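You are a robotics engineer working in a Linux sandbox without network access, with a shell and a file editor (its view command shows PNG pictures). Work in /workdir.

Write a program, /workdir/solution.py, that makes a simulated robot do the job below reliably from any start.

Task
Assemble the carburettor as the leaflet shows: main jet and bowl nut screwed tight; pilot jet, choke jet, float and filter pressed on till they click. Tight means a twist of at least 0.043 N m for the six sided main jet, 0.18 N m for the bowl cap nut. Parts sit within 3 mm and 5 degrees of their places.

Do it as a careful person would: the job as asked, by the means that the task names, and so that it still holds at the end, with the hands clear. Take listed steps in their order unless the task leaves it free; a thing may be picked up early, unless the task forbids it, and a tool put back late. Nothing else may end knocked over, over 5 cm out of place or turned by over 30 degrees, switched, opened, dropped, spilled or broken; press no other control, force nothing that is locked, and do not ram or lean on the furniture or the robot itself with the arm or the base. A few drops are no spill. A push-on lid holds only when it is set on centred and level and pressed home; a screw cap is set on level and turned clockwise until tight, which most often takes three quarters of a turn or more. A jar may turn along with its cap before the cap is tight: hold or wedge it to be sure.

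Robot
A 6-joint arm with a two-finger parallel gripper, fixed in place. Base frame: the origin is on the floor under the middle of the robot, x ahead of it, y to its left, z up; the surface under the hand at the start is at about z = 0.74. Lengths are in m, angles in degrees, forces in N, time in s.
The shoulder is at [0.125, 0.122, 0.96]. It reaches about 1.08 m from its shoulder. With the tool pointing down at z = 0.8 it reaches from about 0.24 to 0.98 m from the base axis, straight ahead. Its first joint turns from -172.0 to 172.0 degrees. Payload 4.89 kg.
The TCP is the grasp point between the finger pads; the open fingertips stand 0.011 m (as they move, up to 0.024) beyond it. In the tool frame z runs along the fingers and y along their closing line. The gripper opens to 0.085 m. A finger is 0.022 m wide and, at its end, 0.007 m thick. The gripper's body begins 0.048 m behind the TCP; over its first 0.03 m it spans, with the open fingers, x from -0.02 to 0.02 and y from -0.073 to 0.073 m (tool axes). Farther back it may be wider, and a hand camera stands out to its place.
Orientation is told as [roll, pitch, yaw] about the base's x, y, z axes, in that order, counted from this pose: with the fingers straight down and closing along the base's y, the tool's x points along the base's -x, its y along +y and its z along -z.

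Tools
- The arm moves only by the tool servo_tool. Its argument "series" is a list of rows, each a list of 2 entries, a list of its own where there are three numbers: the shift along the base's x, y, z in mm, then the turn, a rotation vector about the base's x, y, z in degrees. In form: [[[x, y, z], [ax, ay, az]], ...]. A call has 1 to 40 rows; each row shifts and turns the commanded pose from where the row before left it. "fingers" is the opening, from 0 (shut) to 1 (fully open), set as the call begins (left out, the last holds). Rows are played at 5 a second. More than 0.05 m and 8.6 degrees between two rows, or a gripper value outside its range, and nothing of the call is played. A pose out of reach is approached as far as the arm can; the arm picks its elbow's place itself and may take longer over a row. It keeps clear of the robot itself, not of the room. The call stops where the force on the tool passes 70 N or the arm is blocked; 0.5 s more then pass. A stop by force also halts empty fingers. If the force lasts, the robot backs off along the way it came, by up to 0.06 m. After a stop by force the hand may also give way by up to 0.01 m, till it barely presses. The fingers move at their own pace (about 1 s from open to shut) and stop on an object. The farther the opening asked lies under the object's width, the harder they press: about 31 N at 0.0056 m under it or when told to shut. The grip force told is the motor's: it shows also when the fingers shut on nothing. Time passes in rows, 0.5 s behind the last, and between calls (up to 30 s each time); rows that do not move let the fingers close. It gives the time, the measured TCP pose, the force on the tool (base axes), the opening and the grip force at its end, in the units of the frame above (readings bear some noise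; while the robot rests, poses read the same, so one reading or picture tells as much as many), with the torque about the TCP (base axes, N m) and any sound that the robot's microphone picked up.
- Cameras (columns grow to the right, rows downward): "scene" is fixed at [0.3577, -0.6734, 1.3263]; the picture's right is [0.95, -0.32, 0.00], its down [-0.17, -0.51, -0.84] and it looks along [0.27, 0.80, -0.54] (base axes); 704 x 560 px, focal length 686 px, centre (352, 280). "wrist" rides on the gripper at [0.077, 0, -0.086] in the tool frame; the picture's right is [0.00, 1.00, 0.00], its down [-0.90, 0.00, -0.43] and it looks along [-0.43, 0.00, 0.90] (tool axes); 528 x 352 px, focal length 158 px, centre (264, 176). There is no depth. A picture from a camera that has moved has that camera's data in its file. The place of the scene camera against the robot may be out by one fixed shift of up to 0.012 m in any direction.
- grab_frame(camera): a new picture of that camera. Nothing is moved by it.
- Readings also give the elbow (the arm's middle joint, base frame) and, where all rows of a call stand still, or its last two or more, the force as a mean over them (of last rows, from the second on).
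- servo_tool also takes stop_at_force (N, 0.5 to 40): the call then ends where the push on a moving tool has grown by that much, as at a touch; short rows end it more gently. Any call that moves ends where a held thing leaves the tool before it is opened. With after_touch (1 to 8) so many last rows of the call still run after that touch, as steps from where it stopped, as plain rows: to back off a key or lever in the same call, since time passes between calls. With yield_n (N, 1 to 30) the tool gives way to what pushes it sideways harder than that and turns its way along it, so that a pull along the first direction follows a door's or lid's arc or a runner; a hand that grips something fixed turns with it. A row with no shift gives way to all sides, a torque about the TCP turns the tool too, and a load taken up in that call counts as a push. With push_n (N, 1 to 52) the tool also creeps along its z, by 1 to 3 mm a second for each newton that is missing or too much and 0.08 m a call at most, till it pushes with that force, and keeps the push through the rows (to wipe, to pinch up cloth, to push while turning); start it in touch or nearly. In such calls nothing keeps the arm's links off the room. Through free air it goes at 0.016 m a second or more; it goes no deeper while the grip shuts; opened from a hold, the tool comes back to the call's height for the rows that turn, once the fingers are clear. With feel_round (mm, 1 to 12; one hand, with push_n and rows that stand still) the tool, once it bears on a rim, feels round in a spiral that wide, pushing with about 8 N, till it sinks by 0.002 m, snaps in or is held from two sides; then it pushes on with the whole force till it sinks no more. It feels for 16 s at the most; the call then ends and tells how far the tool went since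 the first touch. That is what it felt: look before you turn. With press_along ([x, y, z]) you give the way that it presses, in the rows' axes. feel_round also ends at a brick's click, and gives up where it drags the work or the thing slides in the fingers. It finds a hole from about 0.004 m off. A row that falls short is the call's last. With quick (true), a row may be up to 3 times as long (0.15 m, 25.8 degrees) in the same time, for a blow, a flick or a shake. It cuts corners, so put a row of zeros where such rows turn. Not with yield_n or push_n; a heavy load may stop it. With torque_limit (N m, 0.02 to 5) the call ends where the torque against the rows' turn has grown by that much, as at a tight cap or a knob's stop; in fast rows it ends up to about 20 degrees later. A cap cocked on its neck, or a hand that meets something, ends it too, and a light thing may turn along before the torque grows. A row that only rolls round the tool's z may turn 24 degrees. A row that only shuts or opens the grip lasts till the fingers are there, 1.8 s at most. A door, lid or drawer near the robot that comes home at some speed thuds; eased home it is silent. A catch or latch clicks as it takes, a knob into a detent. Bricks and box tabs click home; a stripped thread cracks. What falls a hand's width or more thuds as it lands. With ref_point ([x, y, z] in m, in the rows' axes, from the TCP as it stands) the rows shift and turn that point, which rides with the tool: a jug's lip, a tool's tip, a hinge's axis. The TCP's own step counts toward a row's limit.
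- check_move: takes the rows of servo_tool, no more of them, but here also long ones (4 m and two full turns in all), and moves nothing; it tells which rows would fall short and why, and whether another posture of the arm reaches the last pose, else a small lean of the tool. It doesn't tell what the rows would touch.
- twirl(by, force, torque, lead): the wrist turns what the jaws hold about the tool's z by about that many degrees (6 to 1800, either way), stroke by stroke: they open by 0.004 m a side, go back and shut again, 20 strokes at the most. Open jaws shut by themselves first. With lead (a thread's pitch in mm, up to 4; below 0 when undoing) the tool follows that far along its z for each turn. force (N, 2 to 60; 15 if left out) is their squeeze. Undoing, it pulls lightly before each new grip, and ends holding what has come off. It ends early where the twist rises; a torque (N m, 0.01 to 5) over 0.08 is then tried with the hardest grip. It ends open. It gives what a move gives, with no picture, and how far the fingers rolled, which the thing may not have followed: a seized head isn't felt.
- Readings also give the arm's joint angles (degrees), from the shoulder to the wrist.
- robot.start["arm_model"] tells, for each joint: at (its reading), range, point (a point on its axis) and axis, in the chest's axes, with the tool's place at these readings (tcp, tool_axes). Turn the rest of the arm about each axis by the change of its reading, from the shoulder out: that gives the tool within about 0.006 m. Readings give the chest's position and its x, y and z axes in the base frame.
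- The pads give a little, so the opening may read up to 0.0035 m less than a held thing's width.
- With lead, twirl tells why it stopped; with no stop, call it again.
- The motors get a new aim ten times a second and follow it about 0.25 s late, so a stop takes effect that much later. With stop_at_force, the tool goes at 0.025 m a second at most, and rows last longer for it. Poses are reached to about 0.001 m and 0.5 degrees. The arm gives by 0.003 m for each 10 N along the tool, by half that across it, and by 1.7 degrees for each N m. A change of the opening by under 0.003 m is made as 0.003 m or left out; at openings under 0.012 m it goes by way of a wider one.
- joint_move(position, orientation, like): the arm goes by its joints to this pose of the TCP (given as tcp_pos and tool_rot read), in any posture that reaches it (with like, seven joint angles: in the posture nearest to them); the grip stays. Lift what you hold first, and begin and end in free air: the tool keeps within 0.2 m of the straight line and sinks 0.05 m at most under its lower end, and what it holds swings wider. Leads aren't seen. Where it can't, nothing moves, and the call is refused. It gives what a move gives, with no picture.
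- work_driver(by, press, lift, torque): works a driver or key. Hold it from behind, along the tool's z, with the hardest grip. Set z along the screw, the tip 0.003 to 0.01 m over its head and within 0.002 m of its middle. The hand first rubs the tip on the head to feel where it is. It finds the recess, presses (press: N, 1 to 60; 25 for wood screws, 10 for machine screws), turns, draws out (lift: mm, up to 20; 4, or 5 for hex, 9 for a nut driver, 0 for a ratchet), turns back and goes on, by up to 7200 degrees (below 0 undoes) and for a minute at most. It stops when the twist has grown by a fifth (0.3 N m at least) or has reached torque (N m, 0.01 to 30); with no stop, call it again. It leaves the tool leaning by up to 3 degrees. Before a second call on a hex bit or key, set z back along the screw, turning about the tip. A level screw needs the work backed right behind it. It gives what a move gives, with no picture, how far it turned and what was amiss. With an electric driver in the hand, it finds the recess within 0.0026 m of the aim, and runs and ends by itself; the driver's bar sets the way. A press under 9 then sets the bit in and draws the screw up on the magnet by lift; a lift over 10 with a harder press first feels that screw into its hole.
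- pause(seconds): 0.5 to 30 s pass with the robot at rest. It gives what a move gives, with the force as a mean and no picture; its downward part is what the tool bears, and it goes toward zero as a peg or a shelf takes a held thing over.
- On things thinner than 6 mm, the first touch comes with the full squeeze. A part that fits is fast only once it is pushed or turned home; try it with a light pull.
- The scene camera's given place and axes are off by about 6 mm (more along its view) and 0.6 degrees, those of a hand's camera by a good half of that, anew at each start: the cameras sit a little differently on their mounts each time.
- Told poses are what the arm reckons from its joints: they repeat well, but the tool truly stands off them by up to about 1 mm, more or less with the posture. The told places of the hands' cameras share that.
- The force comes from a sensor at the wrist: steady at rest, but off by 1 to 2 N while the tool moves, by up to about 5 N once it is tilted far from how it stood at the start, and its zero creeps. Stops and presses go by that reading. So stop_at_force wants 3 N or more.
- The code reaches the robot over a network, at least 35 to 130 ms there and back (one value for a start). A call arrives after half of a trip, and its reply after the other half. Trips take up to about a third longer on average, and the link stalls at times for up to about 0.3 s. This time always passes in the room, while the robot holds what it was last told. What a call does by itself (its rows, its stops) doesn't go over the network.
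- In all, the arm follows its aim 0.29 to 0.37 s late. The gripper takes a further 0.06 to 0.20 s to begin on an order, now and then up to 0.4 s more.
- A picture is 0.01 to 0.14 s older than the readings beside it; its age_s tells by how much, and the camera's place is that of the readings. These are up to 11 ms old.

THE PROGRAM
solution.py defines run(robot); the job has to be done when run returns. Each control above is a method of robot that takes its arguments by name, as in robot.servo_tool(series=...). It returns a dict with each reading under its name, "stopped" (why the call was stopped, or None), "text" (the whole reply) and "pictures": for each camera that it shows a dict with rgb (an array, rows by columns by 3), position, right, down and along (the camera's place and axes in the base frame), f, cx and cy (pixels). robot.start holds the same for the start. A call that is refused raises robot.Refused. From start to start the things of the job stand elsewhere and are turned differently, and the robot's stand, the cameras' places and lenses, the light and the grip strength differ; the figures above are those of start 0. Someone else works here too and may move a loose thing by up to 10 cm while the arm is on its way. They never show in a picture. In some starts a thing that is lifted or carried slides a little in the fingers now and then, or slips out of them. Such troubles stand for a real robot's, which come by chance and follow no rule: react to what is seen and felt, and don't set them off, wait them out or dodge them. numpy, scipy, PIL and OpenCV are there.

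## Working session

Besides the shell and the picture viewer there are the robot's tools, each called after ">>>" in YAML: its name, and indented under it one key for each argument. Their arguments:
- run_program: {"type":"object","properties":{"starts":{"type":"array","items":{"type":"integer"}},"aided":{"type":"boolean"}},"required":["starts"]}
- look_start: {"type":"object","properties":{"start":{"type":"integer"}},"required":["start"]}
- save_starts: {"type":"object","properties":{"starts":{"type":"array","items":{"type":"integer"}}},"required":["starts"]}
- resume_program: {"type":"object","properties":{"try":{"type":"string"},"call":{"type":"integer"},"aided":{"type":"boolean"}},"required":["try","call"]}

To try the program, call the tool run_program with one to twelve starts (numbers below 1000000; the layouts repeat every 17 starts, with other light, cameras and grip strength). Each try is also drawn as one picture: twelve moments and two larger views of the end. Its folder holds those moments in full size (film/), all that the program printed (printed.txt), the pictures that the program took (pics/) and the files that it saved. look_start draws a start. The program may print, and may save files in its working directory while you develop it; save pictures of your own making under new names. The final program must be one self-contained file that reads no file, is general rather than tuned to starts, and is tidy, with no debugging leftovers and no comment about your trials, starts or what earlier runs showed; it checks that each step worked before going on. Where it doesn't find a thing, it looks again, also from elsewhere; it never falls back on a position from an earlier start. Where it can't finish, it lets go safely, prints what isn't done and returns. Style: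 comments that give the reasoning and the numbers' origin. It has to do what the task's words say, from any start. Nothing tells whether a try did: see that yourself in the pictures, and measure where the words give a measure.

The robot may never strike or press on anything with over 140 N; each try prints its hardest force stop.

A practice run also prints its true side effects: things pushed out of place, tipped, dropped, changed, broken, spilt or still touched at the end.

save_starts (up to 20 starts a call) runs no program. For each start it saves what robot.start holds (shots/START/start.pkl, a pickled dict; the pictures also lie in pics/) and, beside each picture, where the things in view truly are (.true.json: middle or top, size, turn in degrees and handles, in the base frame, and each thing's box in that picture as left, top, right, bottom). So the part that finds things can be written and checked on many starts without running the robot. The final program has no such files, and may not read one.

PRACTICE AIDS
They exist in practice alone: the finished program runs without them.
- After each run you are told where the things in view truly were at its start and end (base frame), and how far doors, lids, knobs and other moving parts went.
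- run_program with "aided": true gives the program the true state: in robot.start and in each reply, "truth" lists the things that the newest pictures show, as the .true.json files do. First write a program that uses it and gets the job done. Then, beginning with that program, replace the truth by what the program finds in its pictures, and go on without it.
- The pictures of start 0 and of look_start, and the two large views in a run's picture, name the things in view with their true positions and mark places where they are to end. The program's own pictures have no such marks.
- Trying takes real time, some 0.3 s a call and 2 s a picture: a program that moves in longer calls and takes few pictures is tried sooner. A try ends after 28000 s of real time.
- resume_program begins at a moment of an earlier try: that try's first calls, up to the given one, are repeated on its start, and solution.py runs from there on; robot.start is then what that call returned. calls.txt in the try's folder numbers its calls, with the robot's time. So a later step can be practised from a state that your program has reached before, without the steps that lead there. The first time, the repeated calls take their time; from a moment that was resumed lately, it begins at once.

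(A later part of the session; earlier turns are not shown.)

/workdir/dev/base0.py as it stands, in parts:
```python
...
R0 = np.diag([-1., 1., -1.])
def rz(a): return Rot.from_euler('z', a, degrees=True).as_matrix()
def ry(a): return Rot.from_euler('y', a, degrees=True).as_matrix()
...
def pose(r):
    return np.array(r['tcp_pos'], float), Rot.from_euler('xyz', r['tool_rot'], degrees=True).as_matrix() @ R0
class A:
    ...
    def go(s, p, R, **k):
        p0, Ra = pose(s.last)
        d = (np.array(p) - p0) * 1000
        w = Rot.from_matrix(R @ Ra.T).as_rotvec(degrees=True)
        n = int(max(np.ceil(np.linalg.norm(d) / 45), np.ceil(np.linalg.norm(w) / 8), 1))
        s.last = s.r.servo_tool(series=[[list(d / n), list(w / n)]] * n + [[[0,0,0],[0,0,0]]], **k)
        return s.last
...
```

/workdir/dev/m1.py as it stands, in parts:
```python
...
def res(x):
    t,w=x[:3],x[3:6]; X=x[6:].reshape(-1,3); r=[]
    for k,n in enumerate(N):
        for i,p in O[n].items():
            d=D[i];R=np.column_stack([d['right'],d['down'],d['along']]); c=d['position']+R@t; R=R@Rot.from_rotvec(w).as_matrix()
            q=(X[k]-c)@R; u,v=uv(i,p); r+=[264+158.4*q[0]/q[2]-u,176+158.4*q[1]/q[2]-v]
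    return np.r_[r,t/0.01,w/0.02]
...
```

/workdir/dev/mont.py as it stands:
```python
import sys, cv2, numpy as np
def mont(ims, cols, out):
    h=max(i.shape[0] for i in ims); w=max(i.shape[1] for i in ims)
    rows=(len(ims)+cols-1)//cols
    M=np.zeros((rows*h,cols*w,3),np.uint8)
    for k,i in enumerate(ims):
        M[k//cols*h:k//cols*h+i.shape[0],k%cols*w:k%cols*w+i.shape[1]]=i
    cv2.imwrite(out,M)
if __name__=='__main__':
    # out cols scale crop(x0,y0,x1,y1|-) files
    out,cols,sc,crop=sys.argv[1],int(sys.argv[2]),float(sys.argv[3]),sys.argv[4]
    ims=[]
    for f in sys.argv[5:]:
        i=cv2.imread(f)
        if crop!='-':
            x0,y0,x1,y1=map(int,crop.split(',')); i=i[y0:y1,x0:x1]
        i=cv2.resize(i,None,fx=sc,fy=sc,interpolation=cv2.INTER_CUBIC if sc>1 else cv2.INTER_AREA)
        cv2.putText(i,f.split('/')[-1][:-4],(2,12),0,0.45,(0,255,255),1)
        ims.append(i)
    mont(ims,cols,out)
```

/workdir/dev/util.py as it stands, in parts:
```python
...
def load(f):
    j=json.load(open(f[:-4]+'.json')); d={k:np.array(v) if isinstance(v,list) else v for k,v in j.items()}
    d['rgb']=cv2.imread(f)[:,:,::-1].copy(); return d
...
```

>>> run_program:
  starts: [0]

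```text
start 0: the program ran to its end; ended at 161 s after 127 calls; force stops 0; side effects: none; picture: runs/006_start0/film.png
truly, at the start (base frame, m): float needle middle [0.62, -0.171, 0.748], turned 69.0 degrees; emulsion tube middle [0.758, -0.099, 0.756], turned -44.0 degrees; bowl gasket middle [0.638, -0.254, 0.755], turned -113.0 degrees; drilled float bowl middle [0.547, -0.055, 0.756], turned 2.0 degrees; fibre washer middle [0.637, 0.098, 0.758], turned -92.0 degrees; pilot jet middle [0.654, -0.159, 0.744], turned -40.0 degrees; choke jet middle [0.608, -0.018, 0.745], turned -142.0 degrees; six sided main jet middle [0.716, 0.134, 0.744], turned -11.0 degrees; twin float middle [0.74, 0.241, 0.749], turned 53.0 degrees; bowl cap nut middle [0.725, -0.173, 0.751], turned -139.0 degrees; fuel filter middle [0.623, -0.069, 0.751], turned -137.0 degrees; ribbed board middle [0.638, -0.254, 0.747], turned -113.0 degrees; jet block middle [0.614, 0.144, 0.748], turned -92.0 degrees; peg block middle [0.74, -0.31, 0.748], turned -90.0 degrees
truly, at the end (base frame, m): float needle middle [0.62, -0.171, 0.748], turned 69.0 degrees; emulsion tube middle [0.758, -0.099, 0.756], turned -44.0 degrees; bowl gasket middle [0.638, -0.254, 0.755], turned -113.0 degrees; drilled float bowl middle [0.547, -0.055, 0.756], turned 2.0 degrees; fibre washer middle [0.637, 0.098, 0.758], turned -92.0 degrees; pilot jet middle [0.654, -0.159, 0.744], turned -40.0 degrees; choke jet middle [0.608, -0.018, 0.745], turned -142.0 degrees; six sided main jet middle [0.716, 0.134, 0.744], turned -11.0 degrees; twin float middle [0.74, 0.241, 0.749], turned 53.0 degrees; bowl cap nut middle [0.725, -0.173, 0.751], turned -139.0 degrees; fuel filter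 middle [0.623, -0.069, 0.751], turned -137.0 degrees; ribbed board middle [0.638, -0.254, 0.747], turned -113.0 degrees; peg block middle [0.74, -0.31, 0.748], turned -90.0 degrees; ten amp fuse middle [0.653, -0.44, 0.759], turned -90.0 degrees; fifteen amp fuse middle [0.707, -0.44, 0.759], turned -90.0 degrees; thirty amp fuse middle [0.653, -0.47, 0.759], turned -90.0 degrees
9   0.1 |   0.3  -0.9  -0.1 |   0.2  -0.9  -0.3 |   0.1  -0.8  -0.6 |   0.0  -0.8  -0.4 |  -0.1  -0.7  -0.5
updown2 w/ rest  -0.1  -0.6  -0.5 |  -0.2  -0.6  -0.4 |  -0.2  -0.6  -0.4 |  -0.3  -0.5  -0.4 |  -0.3  -0.5  -0.3 |  -0.4  -0.5  -0.3 |  -0.4  -0.4  -0.3 |  -0.2  -0.3   0.0
updown6  -0.2  -0.3  -0.1 |  -0.2  -0.2  -0.1 |   0.1  -0.2   0.0 |  -0.1  -0.1   0.1 |  -0.1   0.0  -0.2 |   0.4  -0.3   0.5 |   0.4  -0.3   0.6 |   0.3  -0.2   0.5
x3   0.3  -0.2   0.5 |  -0.1  -0.4   0.5 |   0.1  -0.4   0.6 |   0.2  -0.3   0.7 |   0.4  -0.6  -0.4 |   0.7  -0.6  -0.2 |   0.8  -0.5  -0.2 |   0.8  -0.4  -0.2
y3  -0.1  -0.1  -0.2 |   0.0  -0.9  -0.2 |   0.1  -0.8  -0.2 |   0.2  -0.7  -0.1 |   0.3  -0.7   0.0 |   0.3  -0.4  -0.1 |   0.4  -0.4  -0.1 |   0.5  -0.3   0.0
down1.2   0.3  -0.3  -1.1 |   0.4  -0.3  -2.1 |   0.4  -0.3  -3.8 |   0.3  -0.1  -4.9 |   0.1  -0.3  -5.8 |   0.3  -0.2  -7.0 |   0.2   0.0  -7.9 |   0.2  -0.2  -9.8 |   0.2  -0.1 -10.8 |   0.3  -0.1 -11.7
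up1.2   0.1   0.0 -10.7 |   0.3  -0.3  -9.6 |   0.3   0.1  -8.7 |   0.3  -0.1  -7.6 |  -0.1  -1.1  -5.5 |   0.4   0.0  -4.6 |   0.0  -0.9  -3.6 |   0.1  -0.1  -2.5 |   0.5  -0.1  -1.4 |   0.0  -0.8   0.3
down2 f   0.0  -0.9  -1.8 |  -0.1  -0.8  -3.8 |   0.1  -0.7  -5.8 |  -0.1  -1.0  -7.6 |  -0.1  -0.9  -9.7 |   0.1  -1.0 -11.8 |   0.0  -0.9 -13.5 |  -0.1  -0.7 -15.9 |   0.0  -0.8 -17.6 |  -0.1  -0.8 -19.9
up2 f  -0.2  -0.8 -17.8 |   0.2  -1.0 -15.7 |  -0.2  -0.7 -13.6 |  -0.1  -0.8 -11.6 |  -0.1  -0.8  -9.8 |   0.0  -0.8  -7.8 |   0.0  -0.7  -5.7 |   0.1  -0.6  -3.9 |   0.0  -0.7  -1.7 |  -0.2  -0.8   0.4
x.3 yield  -0.2  -0.8   0.3 |   0.8  -1.0   0.2 |   0.9  -1.0   0.2 |   0.9  -1.0   0.2 |   1.4   0.1   0.3 |   2.0  -0.4   0.3 |   2.0  -0.5   0.3 |   2.0  -0.5   0.3 |   3.2  -0.7   0.5 |   3.1  -0.7   0.5
x-.3 quick   3.1  -0.8   0.5 |   3.1  -0.7   0.5 |   2.2  -0.4   0.4 |   2.2  -0.4   0.3 |   2.2  -0.4   0.3 |   1.0   0.1   0.4 |   1.0   0.1   0.3 |   0.8  -0.9   0.2 |   0.8  -0.8   0.2 |  -0.1  -0.6   0.3
x.3 stopf  -0.1  -0.6   0.2 |   0.7  -0.8   0.3 |   0.7  -0.8   0.4 |   0.7  -0.8   0.4 |   2.1  -0.3   0.4 |   2.0  -0.4   0.4 |   2.0  -0.4   0.4 |   2.0  -0.4   0.4 |   3.0  -0.7   0.4 |   3.0  -0.7   0.5
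rot   3.0  -0.7   0.5 |   3.0  -0.6   0.5 |   3.0  -0.6   0.5 |   3.0  -0.6   0.5 |   3.0  -0.6   0.5 |   3.0  -0.6   0.5 |   3.0  -0.6   0.5 |   3.0  -0.6   0.5
push   2.9  -0.4  -0.6 |   3.0  -0.4  -1.8 |   2.9  -0.5  -2.8 |   3.0  -0.3  -3.7 |   2.7  -0.3  -4.8 |   2.9  -0.2  -5.8
```

```bash
cd /workdir; cat dev/base0.py > solution.py; cat >> solution.py <<'E'
def run(robot):
    a = A(robot)
    Z=[[0,0,0],[0,0,0]]
    for P,R in (([560,200,900],R0),([660,0,900],rz(40)@ry(-45)@R0)):
        def sh(r):
            a.last=r
            w=Rot.from_matrix(pose(r)[1]@R.T).as_rotvec(degrees=True)
            return ' '.join('%4.1f'%v for v in np.array(r['tcp_pos'])*1000-P)+' ;'+' '.join('%4.1f'%v for v in w)
        def mv(d,w=(0,0,0),**k): return robot.servo_tool(series=[[list(d),list(w)],Z],**k)
        print('go',sh(a.go(np.array(P)/1000,R)))
        O=(0,0,0)
        print('x', ' | '.join(sh(mv((.5,0,0))) for i in range(8)))
        print('y', ' | '.join(sh(mv((0,.5,0))) for i in range(6)))
        print('rx', ' | '.join(sh(mv(O,(.25,0,0))) for i in range(8)))
        print('ry', ' | '.join(sh(mv(O,(0,.25,0))) for i in range(8)))
E
```

```text
(no output)
```

>>> run_program:
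  starts: [0,13]

```text
start 0: the program ran to its end; ended at 75 s after 62 calls; force stops 0; side effects: none; picture: runs/007_start0/film.png
truly, at the start (base frame, m): float needle middle [0.62, -0.171, 0.748], turned 69.0 degrees; emulsion tube middle [0.758, -0.099, 0.756], turned -44.0 degrees; bowl gasket middle [0.638, -0.254, 0.755], turned -113.0 degrees; drilled float bowl middle [0.547, -0.055, 0.756], turned 2.0 degrees; fibre washer middle [0.637, 0.098, 0.758], turned -92.0 degrees; pilot jet middle [0.654, -0.159, 0.744], turned -40.0 degrees; choke jet middle [0.608, -0.018, 0.745], turned -142.0 degrees; six sided main jet middle [0.716, 0.134, 0.744], turned -11.0 degrees; twin float middle [0.74, 0.241, 0.749], turned 53.0 degrees; bowl cap nut middle [0.725, -0.173, 0.751], turned -139.0 degrees; fuel filter middle [0.623, -0.069, 0.751], turned -137.0 degrees; ribbed board middle [0.638, -0.254, 0.747], turned -113.0 degrees; jet block middle [0.614, 0.144, 0.748], turned -92.0 degrees; peg block middle [0.74, -0.31, 0.748], turned -90.0 degrees
truly, at the end (base frame, m): float needle middle [0.62, -0.171, 0.748], turned 69.0 degrees; emulsion tube middle [0.758, -0.099, 0.756], turned -44.0 degrees; bowl gasket middle [0.638, -0.254, 0.755], turned -113.0 degrees; drilled float bowl middle [0.547, -0.055, 0.756], turned 2.0 degrees; fibre washer middle [0.637, 0.098, 0.758], turned -92.0 degrees; pilot jet middle [0.654, -0.159, 0.744], turned -40.0 degrees; choke jet middle [0.608, -0.018, 0.745], turned -142.0 degrees; six sided main jet middle [0.716, 0.134, 0.744], turned -11.0 degrees; twin float middle [0.74, 0.241, 0.749], turned 53.0 degrees; bowl cap nut middle [0.725, -0.173, 0.751], turned -139.0 degrees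; fuel filter middle [0.623, -0.069, 0.751], turned -137.0 degrees; jet block middle [0.614, 0.144, 0.748], turned -92.0 degrees; carburettor leaflet middle [0.904, 0.051, 0.873], turned -91.0 degrees; ribbed board middle [0.638, -0.254, 0.747], turned -113.0 degrees; peg block middle [0.74, -0.31, 0.748], turned -90.0 degrees
go -0.7 -0.2 -0.1 ;-0.1 -0.0  0.1
x  0.4 -0.8 -0.2 ; 0.0  0.0  0.1 |  0.4 -0.8 -0.1 ; 0.0  0.0  0.1 |  1.4 -1.2 -0.1 ; 0.0  0.0  0.1 |  1.4 -1.2 -0.1 ; 0.0  0.0  0.1 |  2.5 -0.5  0.0 ; 0.0  0.0  0.1 |  2.5 -0.5  0.1 ; 0.0  0.0  0.1 |  3.2 -0.7 -0.1 ; 0.0  0.0  0.1 |  3.2 -0.6 -0.1 ; 0.0  0.0  0.1
y  3.6  0.1 -0.2 ; 0.0  0.0  0.1 |  3.6  0.0 -0.2 ; 0.0  0.0  0.1 |  3.9  1.3  0.1 ; 0.0  0.0  0.1 |  3.9  1.3  0.1 ; 0.0  0.0  0.1 |  3.9  1.3  0.1 ; 0.0  0.0  0.1 |  3.5  2.3 -0.2 ; 0.0  0.0  0.1
rx  3.5  2.2 -0.2 ; 0.0  0.0  0.1 |  3.5  2.2 -0.2 ; 0.4 -0.2  0.1 |  3.4  2.2 -0.2 ; 0.4 -0.2  0.1 |  3.5  2.0 -0.2 ; 1.1  0.1  0.1 |  3.5  2.0 -0.2 ; 1.1  0.1  0.1 |  3.5  1.9 -0.2 ; 1.6 -0.1  0.1 |  3.5  1.9 -0.2 ; 1.5  0.0  0.1 |  3.5  1.8 -0.2 ; 2.0 -0.2  0.1
ry  3.5  1.8 -0.2 ; 2.2  0.3  0.1 |  3.5  1.8 -0.2 ; 2.2  0.3  0.1 |  3.6  1.9 -0.2 ; 1.9  0.9  0.1 |  3.6  1.9 -0.2 ; 1.9  0.9  0.1 |  3.7  1.8 -0.1 ; 2.0  1.4  0.1 |  3.7  1.8 -0.1 ; 2.0  1.4  0.1 |  3.7  1.8 -0.2 ; 2.0  1.4  0.1 |  3.9  1.8 -0.1 ; 2.2  1.8  0.1
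go -0.2  1.4 -0.1 ;-0.1  0.2 -0.3
x -0.2  1.3 -0.1 ;-0.1  0.2 -0.3 |  0.9  0.9 -0.2 ;-0.1  0.2 -0.3 |  0.9  0.9 -0.2 ;-0.1  0.2 -0.3 |  1.5  0.7  0.0 ;-0.1  0.2 -0.3 |  1.5  0.6  0.0 ;-0.1  0.2 -0.3 |  2.8  0.2 -0.2 ;-0.1  0.2 -0.3 |  2.9  1.1 -0.1 ;-0.1  0.2 -0.3 |  3.9  0.7  0.0 ;-0.1  0.2 -0.3
y  3.9  0.7  0.0 ;-0.1  0.2 -0.3 |  4.2  1.9 -0.1 ;-0.1  0.2 -0.3 |  4.2  1.9 -0.1 ;-0.1  0.2 -0.3 |  3.5  3.0 -0.1 ;-0.1  0.2 -0.3 |  3.6  3.0 -0.1 ;-0.1  0.2 -0.3 |  3.9  4.0 -0.3 ;-0.1  0.2 -0.3
rx  3.9  4.0 -0.3 ;-0.1  0.2 -0.3 |  3.8  3.9 -0.3 ; 0.4 -0.1 -0.4 |  3.8  3.9 -0.4 ; 0.3 -0.0 -0.4 |  4.1  3.7 -0.2 ; 0.9  0.2 -0.3 |  4.0  3.8 -0.1 ; 0.9  0.2 -0.3 |  4.0  3.6 -0.2 ; 1.3  0.0 -0.4 |  4.0  3.7 -0.2 ; 1.3  0.0 -0.4 |  4.0  3.6 -0.2 ; 1.7 -0.1 -0.4
ry  4.1  3.6 -0.2 ; 1.9  0.3 -0.4 |  4.0  3.6 -0.2 ; 1.9  0.3 -0.4 |  4.1  3.6 -0.1 ; 2.1  0.8 -0.4 |  4.1  3.7  0.0 ; 1.6  0.9 -0.4 |  4.2  3.7  0.1 ; 1.8  1.4 -0.3 |  4.2  3.6  0.1 ; 1.8  1.4 -0.3 |  3.9  3.8 -0.3 ; 1.9  1.9 -0.4 |  3.8  3.8 -0.4 ; 1.9  1.9 -0.4

start 13: the program ran to its end; ended at 73 s after 62 calls; force stops 0; side effects: none; picture: runs/007_start13/film.png
truly, at the start (base frame, m): emulsion tube middle [0.688, -0.072, 0.756], turned -28.0 degrees; bowl gasket middle [0.349, -0.375, 0.755], turned -145.0 degrees; drilled float bowl middle [0.452, -0.264, 0.756], turned 30.0 degrees; fibre washer middle [0.572, -0.238, 0.758], turned -142.0 degrees; pilot jet middle [0.693, -0.302, 0.744], turned 70.0 degrees; choke jet middle [0.652, -0.318, 0.745], turned -122.0 degrees; six sided main jet middle [0.49, -0.357, 0.75], turned 135.0 degrees; twin float middle [0.778, -0.296, 0.749], turned -136.0 degrees; bowl cap nut middle [0.341, -0.531, 0.751], turned -49.0 degrees; fuel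 filter middle [0.491, -0.464, 0.751], turned 150.0 degrees; jet block middle [0.592, -0.191, 0.748], turned -142.0 degrees
truly, at the end (base frame, m): emulsion tube middle [0.688, -0.072, 0.756], turned -28.0 degrees; bowl gasket middle [0.349, -0.375, 0.755], turned -145.0 degrees; drilled float bowl middle [0.452, -0.264, 0.756], turned 30.0 degrees; fibre washer middle [0.572, -0.238, 0.758], turned -142.0 degrees; pilot jet middle [0.693, -0.302, 0.744], turned 70.0 degrees; choke jet middle [0.652, -0.318, 0.745], turned -122.0 degrees; six sided main jet middle [0.49, -0.357, 0.75], turned 135.0 degrees; twin float middle [0.778, -0.296, 0.749], turned -136.0 degrees; bowl cap nut middle [0.341, -0.531, 0.751], turned -49.0 degrees; fuel filter middle [0.491, -0.464, 0.751], turned 150.0 degrees; jet block middle [0.592, -0.191, 0.748], turned -142.0 degrees
go  0.1 -0.5 -0.4 ;-0.1  0.0  0.0
x  0.2 -0.7 -0.2 ; 0.0 -0.1  0.0 |  1.3 -0.8 -0.3 ; 0.0 -0.1  0.0 |  1.3 -0.8 -0.2 ; 0.0 -0.1  0.0 |  2.5 -0.5 -0.3 ; 0.0 -0.1  0.0 |  2.5 -0.5 -0.2 ; 0.0 -0.1  0.0 |  3.1 -0.6 -0.2 ; 0.0 -0.1  0.0 |  3.1 -0.6 -0.1 ; 0.0 -0.1  0.0 |  4.2 -0.6 -0.5 ; 0.0 -0.1  0.0
y  4.2  0.4 -0.3 ; 0.0 -0.1  0.0 |  4.2  0.4 -0.3 ; 0.0 -0.1  0.0 |  4.2  1.5 -0.3 ; 0.0 -0.1  0.0 |  4.2  1.4 -0.3 ; 0.0 -0.1  0.0 |  4.2  2.5 -0.3 ; 0.0 -0.1  0.0 |  4.2  2.4 -0.3 ; 0.0 -0.1  0.0
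rx  4.2  2.4 -0.3 ; 0.0 -0.1  0.0 |  4.2  2.4 -0.3 ; 0.5 -0.1  0.0 |  4.2  2.4 -0.3 ; 0.5 -0.1  0.0 |  4.2  2.2 -0.3 ; 1.0 -0.1  0.0 |  4.1  2.3 -0.3 ; 1.0 -0.1  0.0 |  4.2  2.2 -0.3 ; 1.5 -0.1  0.0 |  4.1  2.2 -0.3 ; 1.5 -0.1  0.0 |  4.2  3.1 -0.3 ; 2.0 -0.1  0.0
ry  4.2  3.1 -0.3 ; 2.0  0.4 -0.0 |  4.2  3.1 -0.3 ; 2.0  0.4 -0.0 |  4.3  3.0 -0.2 ; 2.0  0.9 -0.0 |  4.3  3.1 -0.2 ; 2.0  0.9 -0.0 |  4.4  3.0 -0.2 ; 2.0  1.4 -0.0 |  4.4  3.0 -0.2 ; 2.0  1.4 -0.0 |  4.6  3.1 -0.1 ; 2.0  1.9 -0.0 |  4.5  3.1 -0.2 ; 2.0  1.9 -0.0
go -0.7 -0.4 -0.1 ;-0.1 -0.0  0.1
x  0.3 -0.7 -0.2 ;-0.1  0.0  0.0 |  0.3 -0.8 -0.3 ;-0.1  0.0  0.0 |  1.6 -0.7 -0.3 ;-0.1  0.0  0.0 |  1.6 -0.7 -0.3 ;-0.1  0.0  0.0 |  2.4 -0.5 -0.2 ;-0.1  0.0  0.0 |  2.4 -0.5 -0.3 ;-0.1  0.0  0.0 |  3.3 -0.5  0.1 ;-0.1  0.0  0.0 |  3.3 -0.5  0.1 ;-0.1  0.0  0.0
y  3.3 -0.5  0.1 ;-0.1  0.0  0.0 |  3.3  0.5 -0.1 ;-0.1  0.0  0.0 |  3.3  0.5 -0.1 ;-0.1  0.0  0.0 |  3.2  1.4 -0.1 ;-0.1  0.0  0.0 |  3.2  1.3 -0.1 ;-0.1  0.0  0.0 |  3.3  2.3 -0.1 ;-0.1  0.0  0.0
rx  3.4  2.3 -0.1 ;-0.1  0.0  0.0 |  3.4  2.2 -0.1 ; 0.4  0.1  0.1 |  3.4  2.2 -0.1 ; 0.4  0.1  0.1 |  3.4  2.1 -0.2 ; 0.9  0.1  0.0 |  3.4  2.1 -0.1 ; 0.9  0.1  0.0 |  3.4  2.0 -0.2 ; 1.4  0.0  0.0 |  3.4  2.0 -0.2 ; 1.4  0.0  0.0 |  3.4  1.9 -0.2 ; 1.9  0.0  0.0
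ry  3.4  1.9 -0.2 ; 1.9  0.0  0.0 |  3.5  1.9 -0.1 ; 1.9  0.5  0.1 |  3.4  1.9 -0.1 ; 1.9  0.5  0.1 |  3.5  1.9  0.0 ; 1.9  1.0  0.0 |  3.5  1.9  0.0 ; 1.9  1.0  0.0 |  3.5  1.9  0.0 ; 1.9  1.5  0.0 |  3.5  1.9  0.0 ; 1.9  1.5  0.0 |  3.6  1.9  0.1 ; 1.9  2.0 -0.0
```

```bash
cd /workdir; ls runs; cat runs/007_start0/printed.txt runs/008_start13/printed.txt
```

```text
002_start0
003_start0
004_start0
005_start0
006_start0
007_start0
007_start13
go -0.7 -0.2 -0.1 ;-0.1 -0.0  0.1
x  0.4 -0.8 -0.2 ; 0.0  0.0  0.1 |  0.4 -0.8 -0.1 ; 0.0  0.0  0.1 |  1.4 -1.2 -0.1 ; 0.0  0.0  0.1 |  1.4 -1.2 -0.1 ; 0.0  0.0  0.1 |  2.5 -0.5  0.0 ; 0.0  0.0  0.1 |  2.5 -0.5  0.1 ; 0.0  0.0  0.1 |  3.2 -0.7 -0.1 ; 0.0  0.0  0.1 |  3.2 -0.6 -0.1 ; 0.0  0.0  0.1
y  3.6  0.1 -0.2 ; 0.0  0.0  0.1 |  3.6  0.0 -0.2 ; 0.0  0.0  0.1 |  3.9  1.3  0.1 ; 0.0  0.0  0.1 |  3.9  1.3  0.1 ; 0.0  0.0  0.1 |  3.9  1.3  0.1 ; 0.0  0.0  0.1 |  3.5  2.3 -0.2 ; 0.0  0.0  0.1
rx  3.5  2.2 -0.2 ; 0.0  0.0  0.1 |  3.5  2.2 -0.2 ; 0.4 -0.2  0.1 |  3.4  2.2 -0.2 ; 0.4 -0.2  0.1 |  3.5  2.0 -0.2 ; 1.1  0.1  0.1 |  3.5  2.0 -0.2 ; 1.1  0.1  0.1 |  3.5  1.9 -0.2 ; 1.6 -0.1  0.1 |  3.5  1.9 -0.2 ; 1.5  0.0  0.1 |  3.5  1.8 -0.2 ; 2.0 -0.2  0.1
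ry  3.5  1.8 -0.2 ; 2.2  0.3  0.1 |  3.5  1.8 -0.2 ; 2.2  0.3  0.1 |  3.6  1.9 -0.2 ; 1.9  0.9  0.1 |  3.6  1.9 -0.2 ; 1.9  0.9  0.1 |  3.7  1.8 -0.1 ; 2.0  1.4  0.1 |  3.7  1.8 -0.1 ; 2.0  1.4  0.1 |  3.7  1.8 -0.2 ; 2.0  1.4  0.1 |  3.9  1.8 -0.1 ; 2.2  1.8  0.1
go -0.2  1.4 -0.1 ;-0.1  0.2 -0.3
x -0.2  1.3 -0.1 ;-0.1  0.2 -0.3 |  0.9  0.9 -0.2 ;-0.1  0.2 -0.3 |  0.9  0.9 -0.2 ;-0.1  0.2 -0.3 |  1.5  0.7  0.0 ;-0.1  0.2 -0.3 |  1.5  0.6  0.0 ;-0.1  0.2 -0.3 |  2.8  0.2 -0.2 ;-0.1  0.2 -0.3 |  2.9  1.1 -0.1 ;-0.1  0.2 -0.3 |  3.9  0.7  0.0 ;-0.1  0.2 -0.3
y  3.9  0.7  0.0 ;-0.1  0.2 -0.3 |  4.2  1.9 -0.1 ;-0.1  0.2 -0.3 |  4.2  1.9 -0.1 ;-0.1  0.2 -0.3 |  3.5  3.0 -0.1 ;-0.1  0.2 -0.3 |  3.6  3.0 -0.1 ;-0.1  0.2 -0.3 |  3.9  4.0 -0.3 ;-0.1  0.2 -0.3
rx  3.9  4.0 -0.3 ;-0.1  0.2 -0.3 |  3.8  3.9 -0.3 ; 0.4 -0.1 -0.4 |  3.8  3.9 -0.4 ; 0.3 -0.0 -0.4 |  4.1  3.7 -0.2 ; 0.9  0.2 -0.3 |  4.0  3.8 -0.1 ; 0.9  0.2 -0.3 |  4.0  3.6 -0.2 ; 1.3  0.0 -0.4 |  4.0  3.7 -0.2 ; 1.3  0.0 -0.4 |  4.0  3.6 -0.2 ; 1.7 -0.1 -0.4
ry  4.1  3.6 -0.2 ; 1.9  0.3 -0.4 |  4.0  3.6 -0.2 ; 1.9  0.3 -0.4 |  4.1  3.6 -0.1 ; 2.1  0.8 -0.4 |  4.1  3.7  0.0 ; 1.6  0.9 -0.4 |  4.2  3.7  0.1 ; 1.8  1.4 -0.3 |  4.2  3.6  0.1 ; 1.8  1.4 -0.3 |  3.9  3.8 -0.3 ; 1.9  1.9 -0.4 |  3.8  3.8 -0.4 ; 1.9  1.9 -0.4cat: runs/008_start13/printed.txt: No such file or directory
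```

```bash
cd /workdir
mkdir -p src; cat > src/a_geom.py <<'E'
import cv2
import numpy as np
from scipy import ndimage
from scipy.spatial import ConvexHull
from scipy.spatial.transform import Rotation

# ---------------------------------------------------------------------------
# Poses: 4 x 4 matrices, lengths in mm, angles in degrees.
# ---------------------------------------------------------------------------

def shift(x=0.0, y=0.0, z=0.0):
    T = np.eye(4)
    T[:3, 3] = x, y, z
    return T


def turn(x=0.0, y=0.0, z=0.0):
    """Rotation by the rotation vector (x, y, z)."""
    T = np.eye(4)
    T[:3, :3] = Rotation.from_rotvec([x, y, z], degrees=True).as_matrix()
    return T


def twist(v):
    """Pose from six numbers: a shift and a rotation vector."""
    return shift(*v[:3]) @ turn(*v[3:6])


def rotvec(T):
    return Rotation.from_matrix(T[:3, :3]).as_rotvec(degrees=True)


def inv(T):
    out = np.eye(4)
    out[:3, :3] = T[:3, :3].T
    out[:3, 3] = -T[:3, :3].T @ T[:3, 3]
    return out


def apply(T, points):
    return np.asarray(points, float) @ T[:3, :3].T + T[:3, 3]


def heading(v):
    return np.degrees(np.arctan2(v[1], v[0]))


def wrap(angle, period=360.0):
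    return (angle + period / 2) % period - period / 2


def norm(v):
    return np.linalg.norm(v, axis=-1)


# ---------------------------------------------------------------------------
# Shapes: every thing is a union of convex solids, each with a colour.
# ---------------------------------------------------------------------------

def box(x0, x1, y0, y1, z0, z1):
    return np.array([(x, y, z) for x in (x0, x1) for y in (y0, y1) for z in (z0, z1)], float)


def lathe(profile, x=0.0, y=0.0, sides=24):
    """Corners of an upright round (or six-sided) solid; profile is [(radius, z), ...]."""
    a = np.arange(sides) * 2 * np.pi / sides
    return np.vstack([np.c_[x + r * np.cos(a), y + r * np.sin(a), np.full(sides, z)]
                      for r, z in profile])


def rod(r, z0, z1, x=0.0, y=0.0, sides=24):
    return lathe([(r, z0), (r, z1)], x, y, sides)


def outline(hx, hy, r, steps=5):
    """Corners of a rectangle with half sides hx, hy and corner radius r."""
    a = np.linspace(0, np.pi / 2, steps)
    quarter = np.c_[hx - r + r * np.cos(a), hy - r + r * np.sin(a)]
    return np.vstack([quarter, quarter[::-1] * (-1, 1), -quarter, quarter[::-1] * (1, -1)])


def slab(corners, z0, z1):
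    return np.vstack([np.c_[corners, np.full(len(corners), z)] for z in (z0, z1)])


def ring(outer, inner, z0, z1):
    """A flat ring between two outlines, cut into convex pieces."""
    return [slab(np.array([outer[i - 1], outer[i], inner[i], inner[i - 1]]), z0, z1)
            for i in range(len(outer))]


class Shape:
    """Solids [(colour, corners), ...] with sample points along their edges."""

    def __init__(self, solids, spacing=1.0):
        self.solids = solids
        self.corners = np.vstack([c for _, c in solids])
        planes, ends, normals, owner, base = [], [], [], [], 0
        for k, (_, corners) in enumerate(solids):
            hull = ConvexHull(corners)
            planes.append(np.unique(hull.equations.round(5), axis=0))
            for i, (simplex, neighbours) in enumerate(zip(hull.simplices, hull.neighbors)):
                for m, j in enumerate(neighbours):
                    n1, n2 = hull.equations[i, :3], hull.equations[j, :3]
                    if j > i and n1 @ n2 < 0.9999:
                        ends.append(base + np.delete(simplex, m))
                        normals.append((n1, n2))
                        owner.append(k)
            base += len(corners)
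        self.first_plane = np.cumsum([0] + [len(p) for p in planes[:-1]])
        self.planes = np.vstack(planes)
        ends = np.array(ends)
        length = norm(self.corners[ends[:, 1]] - self.corners[ends[:, 0]])
        count = np.maximum(np.round(length / spacing), 1).astype(int)
        edge = np.repeat(np.arange(len(ends)), count)
        part = np.concatenate([(np.arange(n) + 0.5) / n for n in count])
        a, b = self.corners[ends[edge, 0]], self.corners[ends[edge, 1]]
        points = a + part[:, None] * (b - a)
        n1, n2 = np.array(normals)[edge].transpose(1, 0, 2)
        # A seam where two solids meet flush shows no edge.
        sharp = (n1 * n2).sum(1) < 0.8
        covered = (self.contains(points + 0.03 * n1 - 0.03 * n2)
                   | self.contains(points + 0.03 * n2 - 0.03 * n1))
        real = ~(sharp & covered & ~self.contains(points + 0.03 * (n1 + n2)))
        self.points, self.n1, self.n2, self.sharp = points[real], n1[real], n2[real], sharp[real]
        self.tangents = ((b - a) / length[edge, None])[real]
        self.owner = np.array(owner)[edge][real]
        self.ends, self.part = ends[edge][real], part[real]

    def distances(self, points):
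        """Signed distance of the points to each solid (too small beside its corners)."""
        return np.maximum.reduceat(points @ self.planes[:, :3].T + self.planes[:, 3],
                                   self.first_plane, axis=1)

    def contains(self, points):
        return self.distances(points).min(1) < 0

    def hides(self, points, eye):
        """Which points are hidden from the eye by one of the solids."""
        rays = eye - points
        rays /= norm(rays)[:, None]
        # The ray starts 0.4 mm out, and the solids are shrunk by 0.03 mm, so that
        # an edge isn't hidden by its own faces.
        height = (points + 0.4 * rays) @ self.planes[:, :3].T + self.planes[:, 3] + 0.03
        slope = rays @ self.planes[:, :3].T
        cross = -height / np.where(np.abs(slope) < 1e-9, 1e-9, slope)
        entering = slope <= -1e-9
        enter = np.maximum.reduceat(np.where(entering, cross, 0.0), self.first_plane, axis=1)
        leave = np.minimum.reduceat(np.where(entering, 1e9, cross), self.first_plane, axis=1)
        return (np.maximum(enter, 0) < leave).any(1)

    def seen_edges(self, eye):
        """Indices of the edge samples that show from the eye (in the shape's frame)."""
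        rays = eye - self.points
        front1, front2 = (rays * self.n1).sum(1) > 0, (rays * self.n2).sum(1) > 0
        index = np.flatnonzero((front1 != front2) | (front1 & self.sharp))
        return index[~self.hides(self.points[index], eye)]
E
cat > dev/fitlib.py <<'E'
import sys; sys.path.insert(0,'/workdir/src')
from a_geom import *
import json
class V:
    def __init__(s,f):
        j=json.load(open(f[:-4]+'.json')); s.name=f
        s.T=np.eye(4); s.T[:3,:3]=Rotation.from_matrix(np.column_stack([j['right'],j['down'],j['along']])).as_matrix(); s.T[:3,3]=np.array(j['position'])*1000
        s.f=j['f']; s.c=np.array([j['cx'],j['cy']])-0.5
        s.rgb=cv2.imread(f)[:,:,::-1].copy(); s.img=cv2.GaussianBlur(s.rgb.astype(np.float32),(0,0),0.5)
    def proj(s,q): return s.c+s.f*q[:,:2]/q[:,2:]
def find_edges(img,uv,n,reach):
    steps=np.arange(-reach-1,reach+1.01,0.5)
    t=n[:,::-1]*(1,-1)
    prof=0
    for k in (-0.7,0,0.7):
        at=((uv+k*t)[:,None]+steps[:,None]*n[:,None]).astype(np.float32)
        prof=prof+cv2.remap(img,at[...,0],at[...,1],cv2.INTER_CUBIC,borderMode=cv2.BORDER_REPLICATE)/3
    g=norm(prof[:,2:]-prof[:,:-2]); st=steps[1:-1]
    peak=(g[:,1:-1]>=g[:,:-2])&(g[:,1:-1]>g[:,2:])
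    sc=np.where(peak,np.sqrt(g[:,1:-1])*np.exp(-0.5*(st[1:-1]/(0.6*reach))**2),0)
    k=sc.argmax(1)+1; i=np.arange(len(uv))
    a,b,c=g[i,k-1],g[i,k],g[i,k+1]
    off=st[k]+0.25*(a-c)/np.minimum(a-2*b+c,-1e-6)
    return np.where(sc.max(1)>0,off,0),np.where(sc.max(1)>0,b,0)
def measure(v,sh,Tco,reach):
    idx=sh.seen_edges(inv(Tco)[:3,3]); q=apply(Tco,sh.points[idx]); ok=q[:,2]>20; idx,q=idx[ok],q[ok]
    uv=v.proj(q); t=v.proj(q+0.1*sh.tangents[idx]@Tco[:3,:3].T)-uv; L=norm(t)
    n=t[:,::-1]*(1,-1)/L[:,None]
    ok=(uv>3).all(1)&(uv<np.array(v.rgb.shape[1::-1])-4).all(1)&(L*q[:,2]/v.f>0.03)
    idx,uv,n=idx[ok],uv[ok],n[ok]
    if len(idx)==0: return idx,uv,n,np.zeros(0)
    off,g=find_edges(v.img,uv,n,reach)
    return idx,uv+off[:,None]*n,n,np.clip((g-4)/16,0,1)
def overlay(v,sh,Tco,S=4,pad=10,size=None):
    idx=sh.seen_edges(inv(Tco)[:3,3]); q=apply(Tco,sh.points[idx]); uv=v.proj(q[q[:,2]>20])
    lo=np.clip(uv.min(0)-pad,0,None).astype(int); hi=np.minimum(uv.max(0)+pad,v.rgb.shape[1::-1]).astype(int)
    if size: S=size/max(hi-lo)
    im=cv2.resize(v.rgb[lo[1]:hi[1],lo[0]:hi[0],::-1],None,fx=S,fy=S,interpolation=cv2.INTER_CUBIC)
    for p in (uv-lo+0.5)*S-0.5: cv2.circle(im,tuple(np.round(p).astype(int)),0,(0,255,0) ,-1)
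    return im
def fit(build,par,fixed,views,Tobj,H,reaches,spacing=1.0,sig=(0.5,0.1),freeobj=(0,1,2,5),freeH=True,verbose=True):
    """par: dict of shape parameters. Tobj: list of object poses per view index groups -> single pose"""
    names=[k for k in par if k not in fixed]; par=dict(par); p0=dict(par)
    E=[np.zeros(6) for v in views]; nv=len(views); NP=len(names)
    for reach in reaches:
        sh=Shape(build(par),spacing)
        C0=sh.corners; dC=[(np.vstack([c for _,c in build({**par,k:par[k]+0.01})])-C0)/0.01 for k in names]
        N=NP+12+6*nv; A=np.zeros((N,N)); b=np.zeros(N); rr=[]
        for vi,v in enumerate(views):
            Tc=v.T@H@twist(E[vi]); Tco=inv(Tc)@Tobj
            idx,uv,n,w=measure(v,sh,Tco,reach)
            if len(idx)==0: continue
            P=sh.points[idx]; f=lambda T,P=P:((v.proj(apply(T,P))-uv)*n).sum(1)
            r=f(Tco); J=np.zeros((len(r),N)); e=sh.ends[idx]; pa=sh.part[idx][:,None]
            for k in range(NP): J[:,k]=(f(Tco,P+0.01*(dC[k][e[:,0]]*(1-pa)+dC[k][e[:,1]]*pa))-r)/0.01
            for k in range(6):
                d=np.zeros(6); d[k]=0.01
                if k in freeobj: J[:,NP+k]=(f(inv(Tc)@shift(*Tobj[:3,3])@twist(d)@shift(*-Tobj[:3,3])@Tobj)-r)/0.01
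                J[:,NP+12+6*vi+k]=(f(inv(twist(d))@Tco)-r)/0.01
                if freeH: J[:,NP+6+k]=J[:,NP+12+6*vi+k]
            w=w/(1+(r/(0.2*reach+0.05))**2)/0.5**2
            A+=J.T@(J*w[:,None]); b-=J.T@(r*w); rr.append(np.sqrt((w*r*r).sum()/w.sum()))
        pri=np.r_[np.full(NP,1/2**2),np.full(6,1e-3),np.full(3,1/10**2),np.full(3,1/2**2),np.tile(np.repeat([1/sig[0]**2,1/sig[1]**2],3),nv)]
        cur=np.r_[[par[k]-p0[k] for k in names],np.zeros(12),np.concatenate(E)]
        x=np.linalg.solve(A+np.diag(pri),b-pri*cur)
        for k,nm in enumerate(names): par[nm]+=x[k]
        Tobj=shift(*Tobj[:3,3])@twist(x[NP:NP+6])@shift(*-Tobj[:3,3])@Tobj; H=H@twist(x[NP+6:NP+12])
        for vi in range(nv): E[vi]=E[vi]+x[NP+12+6*vi:NP+18+6*vi]
    if verbose:
        print('rms',np.round(rr,2)); print({k:round(float(v),2) for k,v in par.items()})
        print('obj',Tobj[:3,3].round(2),rotvec(Tobj).round(2),'H',H[:3,3].round(2),rotvec(H).round(3))
    return par,Tobj,H,E,Shape(build(par),spacing)
E
cat > dev/m2.py <<'E'
from fitlib import *
from mont import mont
import pickle
par=dict(px=49.,py=64.,pz=6.,bx=39.,by=54.,bz=9.5,br=5.5,fx=33.,fy=29.,fr=6.,fz0=73.,fz1=79.,dx=29.5,dy=25.5,dr=3.,dz=82.,
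 cx=-20.5,cy=-12.7,cr=5.5,cb=3.3,cz=93.,qx=-20.5,qy=12.7,qr=5.,qb=2.8,qz=93.,tr=7.,tb=4.6,tz=118.,sx=16.,sr=4.5,sb=2.8,sz=92.3,
 kx=25.,ky=17.,kw=4.,kt=1.6,ks=2.,kz=103.5,kb=98.,gx=26.,gy=-50.,gr=2.6,gz=86.,ax0=19.,ax1=33.,ay=-56.,az0=69.,az1=75.,
 r1=21.,y10=32.,y11=50.,r2=16.,y2=-50.,zb=50.)
def build(p):
    g=lambda *k:[p[i] for i in k]
    S=[('red',box(-p['px'],p['px'],-p['py'],p['py'],0,p['pz']))]
    S+=[('grey',rod(p['br'],p['pz'],p['bz'],a*p['bx'],b*p['by'],6)) for a in (-1,1) for b in (-1,1)]
    S+=[('grey',slab(outline(*g('fx','fy','fr')),p['fz0'],p['fz1'])),('grey',slab(outline(*g('dx','dy','dr')),p['fz1'],p['dz']))]
    for x,y,r,b,z in (g('cx','cy','cr','cb','cz'),g('qx','qy','qr','qb','qz'),[0,0]+g('tr','tb','tz'),[p['sx'],0]+g('sr','sb','sz')):
        S+=[('grey',rod(r,p['dz'],z,x,y)),('dark',rod(b,z-1,z+0.1,x,y))]
    for s in (-1,1):
        y0,y1=s*p['ky']-p['kt'],s*p['ky']+p['kt']
        S+=[('grey',box(p['kx']-p['kw'],p['kx']+p['kw'],y0,y1,p['dz'],p['kb'])),('grey',box(p['kx']-p['kw'],p['kx']-p['ks'],y0,y1,p['kb'],p['kz'])),('grey',box(p['kx']+p['ks'],p['kx']+p['kw'],y0,y1,p['kb'],p['kz']))]
    S+=[('brass',rod(p['gr'],p['az1'],p['gz'],p['gx'],p['gy'])),('grey',box(p['ax0'],p['ax1'],p['ay'],-20,p['az0'],p['az1']))]
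    lay=shift(z=p['zb'])@turn(x=-90)
    S+=[('grey',apply(lay,rod(p['r1'],p['y10'],p['y11'],sides=40))),('grey',apply(lay,rod(p['r2'],p['y2'],p['y10'],sides=40))),('grey',rod(17,p['pz'],70))]
    return S
if __name__=='__main__':
    views=[V(f'../runs/004_start0/pics/{i:03d}_wrist.png') for i in [27,32,37,42,47,52,57,62]]+[V(f'../runs/002_start0/pics/{i:03d}_wrist.png') for i in [4,6,18,23]]
    H=twist([-3.3,0.1,2.7,.47,-.05,-.19]); T=shift(699.9,-39.3,740)
    par,T,H,E,sh=fit(build,par,list(par),views,T,H,[4,4,3,3],1.5,sig=(1,.2))
    par,T,H,E,sh=fit(build,par,['pz'],views,T,H,[4,3,3,2,2,1.5,1.5,1,1,1],1.0,sig=(1,.2))
    print(np.round(E,2))
    pickle.dump((par,T,H,E),open('body.pkl','wb'))
    mont([overlay(v,sh,inv(v.T@H@twist(e))@T,size=620) for v,e in list(zip(views,E))[:6]],3,'../v/a.png')
E
cd dev; time python3 m2.py
```

```text
rms [0.53 0.4  0.65 0.69 0.66 0.46 0.63 0.6  0.5  0.53 0.46 0.44]
{'px': 49.0, 'py': 64.0, 'pz': 6.0, 'bx': 39.0, 'by': 54.0, 'bz': 9.5, 'br': 5.5, 'fx': 33.0, 'fy': 29.0, 'fr': 6.0, 'fz0': 73.0, 'fz1': 79.0, 'dx': 29.5, 'dy': 25.5, 'dr': 3.0, 'dz': 82.0, 'cx': -20.5, 'cy': -12.7, 'cr': 5.5, 'cb': 3.3, 'cz': 93.0, 'qx': -20.5, 'qy': 12.7, 'qr': 5.0, 'qb': 2.8, 'qz': 93.0, 'tr': 7.0, 'tb': 4.6, 'tz': 118.0, 'sx': 16.0, 'sr': 4.5, 'sb': 2.8, 'sz': 92.3, 'kx': 25.0, 'ky': 17.0, 'kw': 4.0, 'kt': 1.6, 'ks': 2.0, 'kz': 103.5, 'kb': 98.0, 'gx': 26.0, 'gy': -50.0, 'gr': 2.6, 'gz': 86.0, 'ax0': 19.0, 'ax1': 33.0, 'ay': -56.0, 'az0': 69.0, 'az1': 75.0, 'r1': 21.0, 'y10': 32.0, 'y11': 50.0, 'r2': 16.0, 'y2': -50.0, 'zb': 50.0}
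obj [699.8  -39.63 740.32] [0.  0.  0.3] H [-3.76 -0.13  3.06] [ 0.578  0.062 -0.241]
rms [0.2  0.21 0.22 0.22 0.21 0.22 0.22 0.21 0.22 0.22 0.21 0.2 ]
{'px': 49.57, 'py': 64.56, 'pz': 6.0, 'bx': 39.17, 'by': 54.09, 'bz': 9.75, 'br': 5.49, 'fx': 33.07, 'fy': 29.06, 'fr': 6.03, 'fz0': 74.64, 'fz1': 79.67, 'dx': 29.49, 'dy': 25.58, 'dr': 3.17, 'dz': 83.64, 'cx': -20.98, 'cy': -13.0, 'cr': 6.02, 'cb': 3.36, 'cz': 92.45, 'qx': -20.99, 'qy': 12.84, 'qr': 5.23, 'qb': 2.66, 'qz': 92.26, 'tr': 7.02, 'tb': 4.82, 'tz': 117.69, 'sx': 16.0, 'sr': 5.05, 'sb': 2.9, 'sz': 91.39, 'kx': 24.5, 'ky': 16.97, 'kw': 4.02, 'kt': 1.9, 'ks': 1.92, 'kz': 104.03, 'kb': 98.36, 'gx': 26.12, 'gy': -50.36, 'gr': 2.56, 'gz': 85.02, 'ax0': 19.19, 'ax1': 33.16, 'ay': -57.34, 'az0': 71.36, 'az1': 72.62, 'r1': 24.1, 'y10': 32.85, 'y11': 50.1, 'r2': 17.35, 'y2': -51.45, 'zb': 51.5}
obj [699.98 -39.35 740.62] [0.   0.   0.17] H [-3.7   0.08  2.16] [ 0.518  0.067 -0.155]
[[ 0.09 -0.07 -0.18  0.   -0.01  0.1 ]
 [-0.2   0.05 -0.28 -0.1   0.06  0.  ]
 [ 0.12 -0.24 -0.21 -0.24 -0.03  0.04]
 [-0.03  0.19 -0.04  0.03  0.12  0.08]
 [ 0.35 -0.14  0.14  0.09 -0.13 -0.12]
 [ 0.03  0.25  0.02  0.16 -0.07 -0.03]
 [ 0.    0.24 -0.02  0.1   0.14 -0.06]
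 [-0.27  0.08  0.06  0.19  0.04 -0.11]
 [ 0.08 -0.34  0.52 -0.08 -0.01  0.06]
 [ 0.08  0.41  0.04  0.05 -0.03  0.1 ]
 [-0.06 -0.27  0.12 -0.23 -0.01 -0.03]
 [-0.19 -0.15 -0.15  0.03 -0.06 -0.03]]
real	0m10.799s
user	0m19.513s
sys	0m0.889s
```

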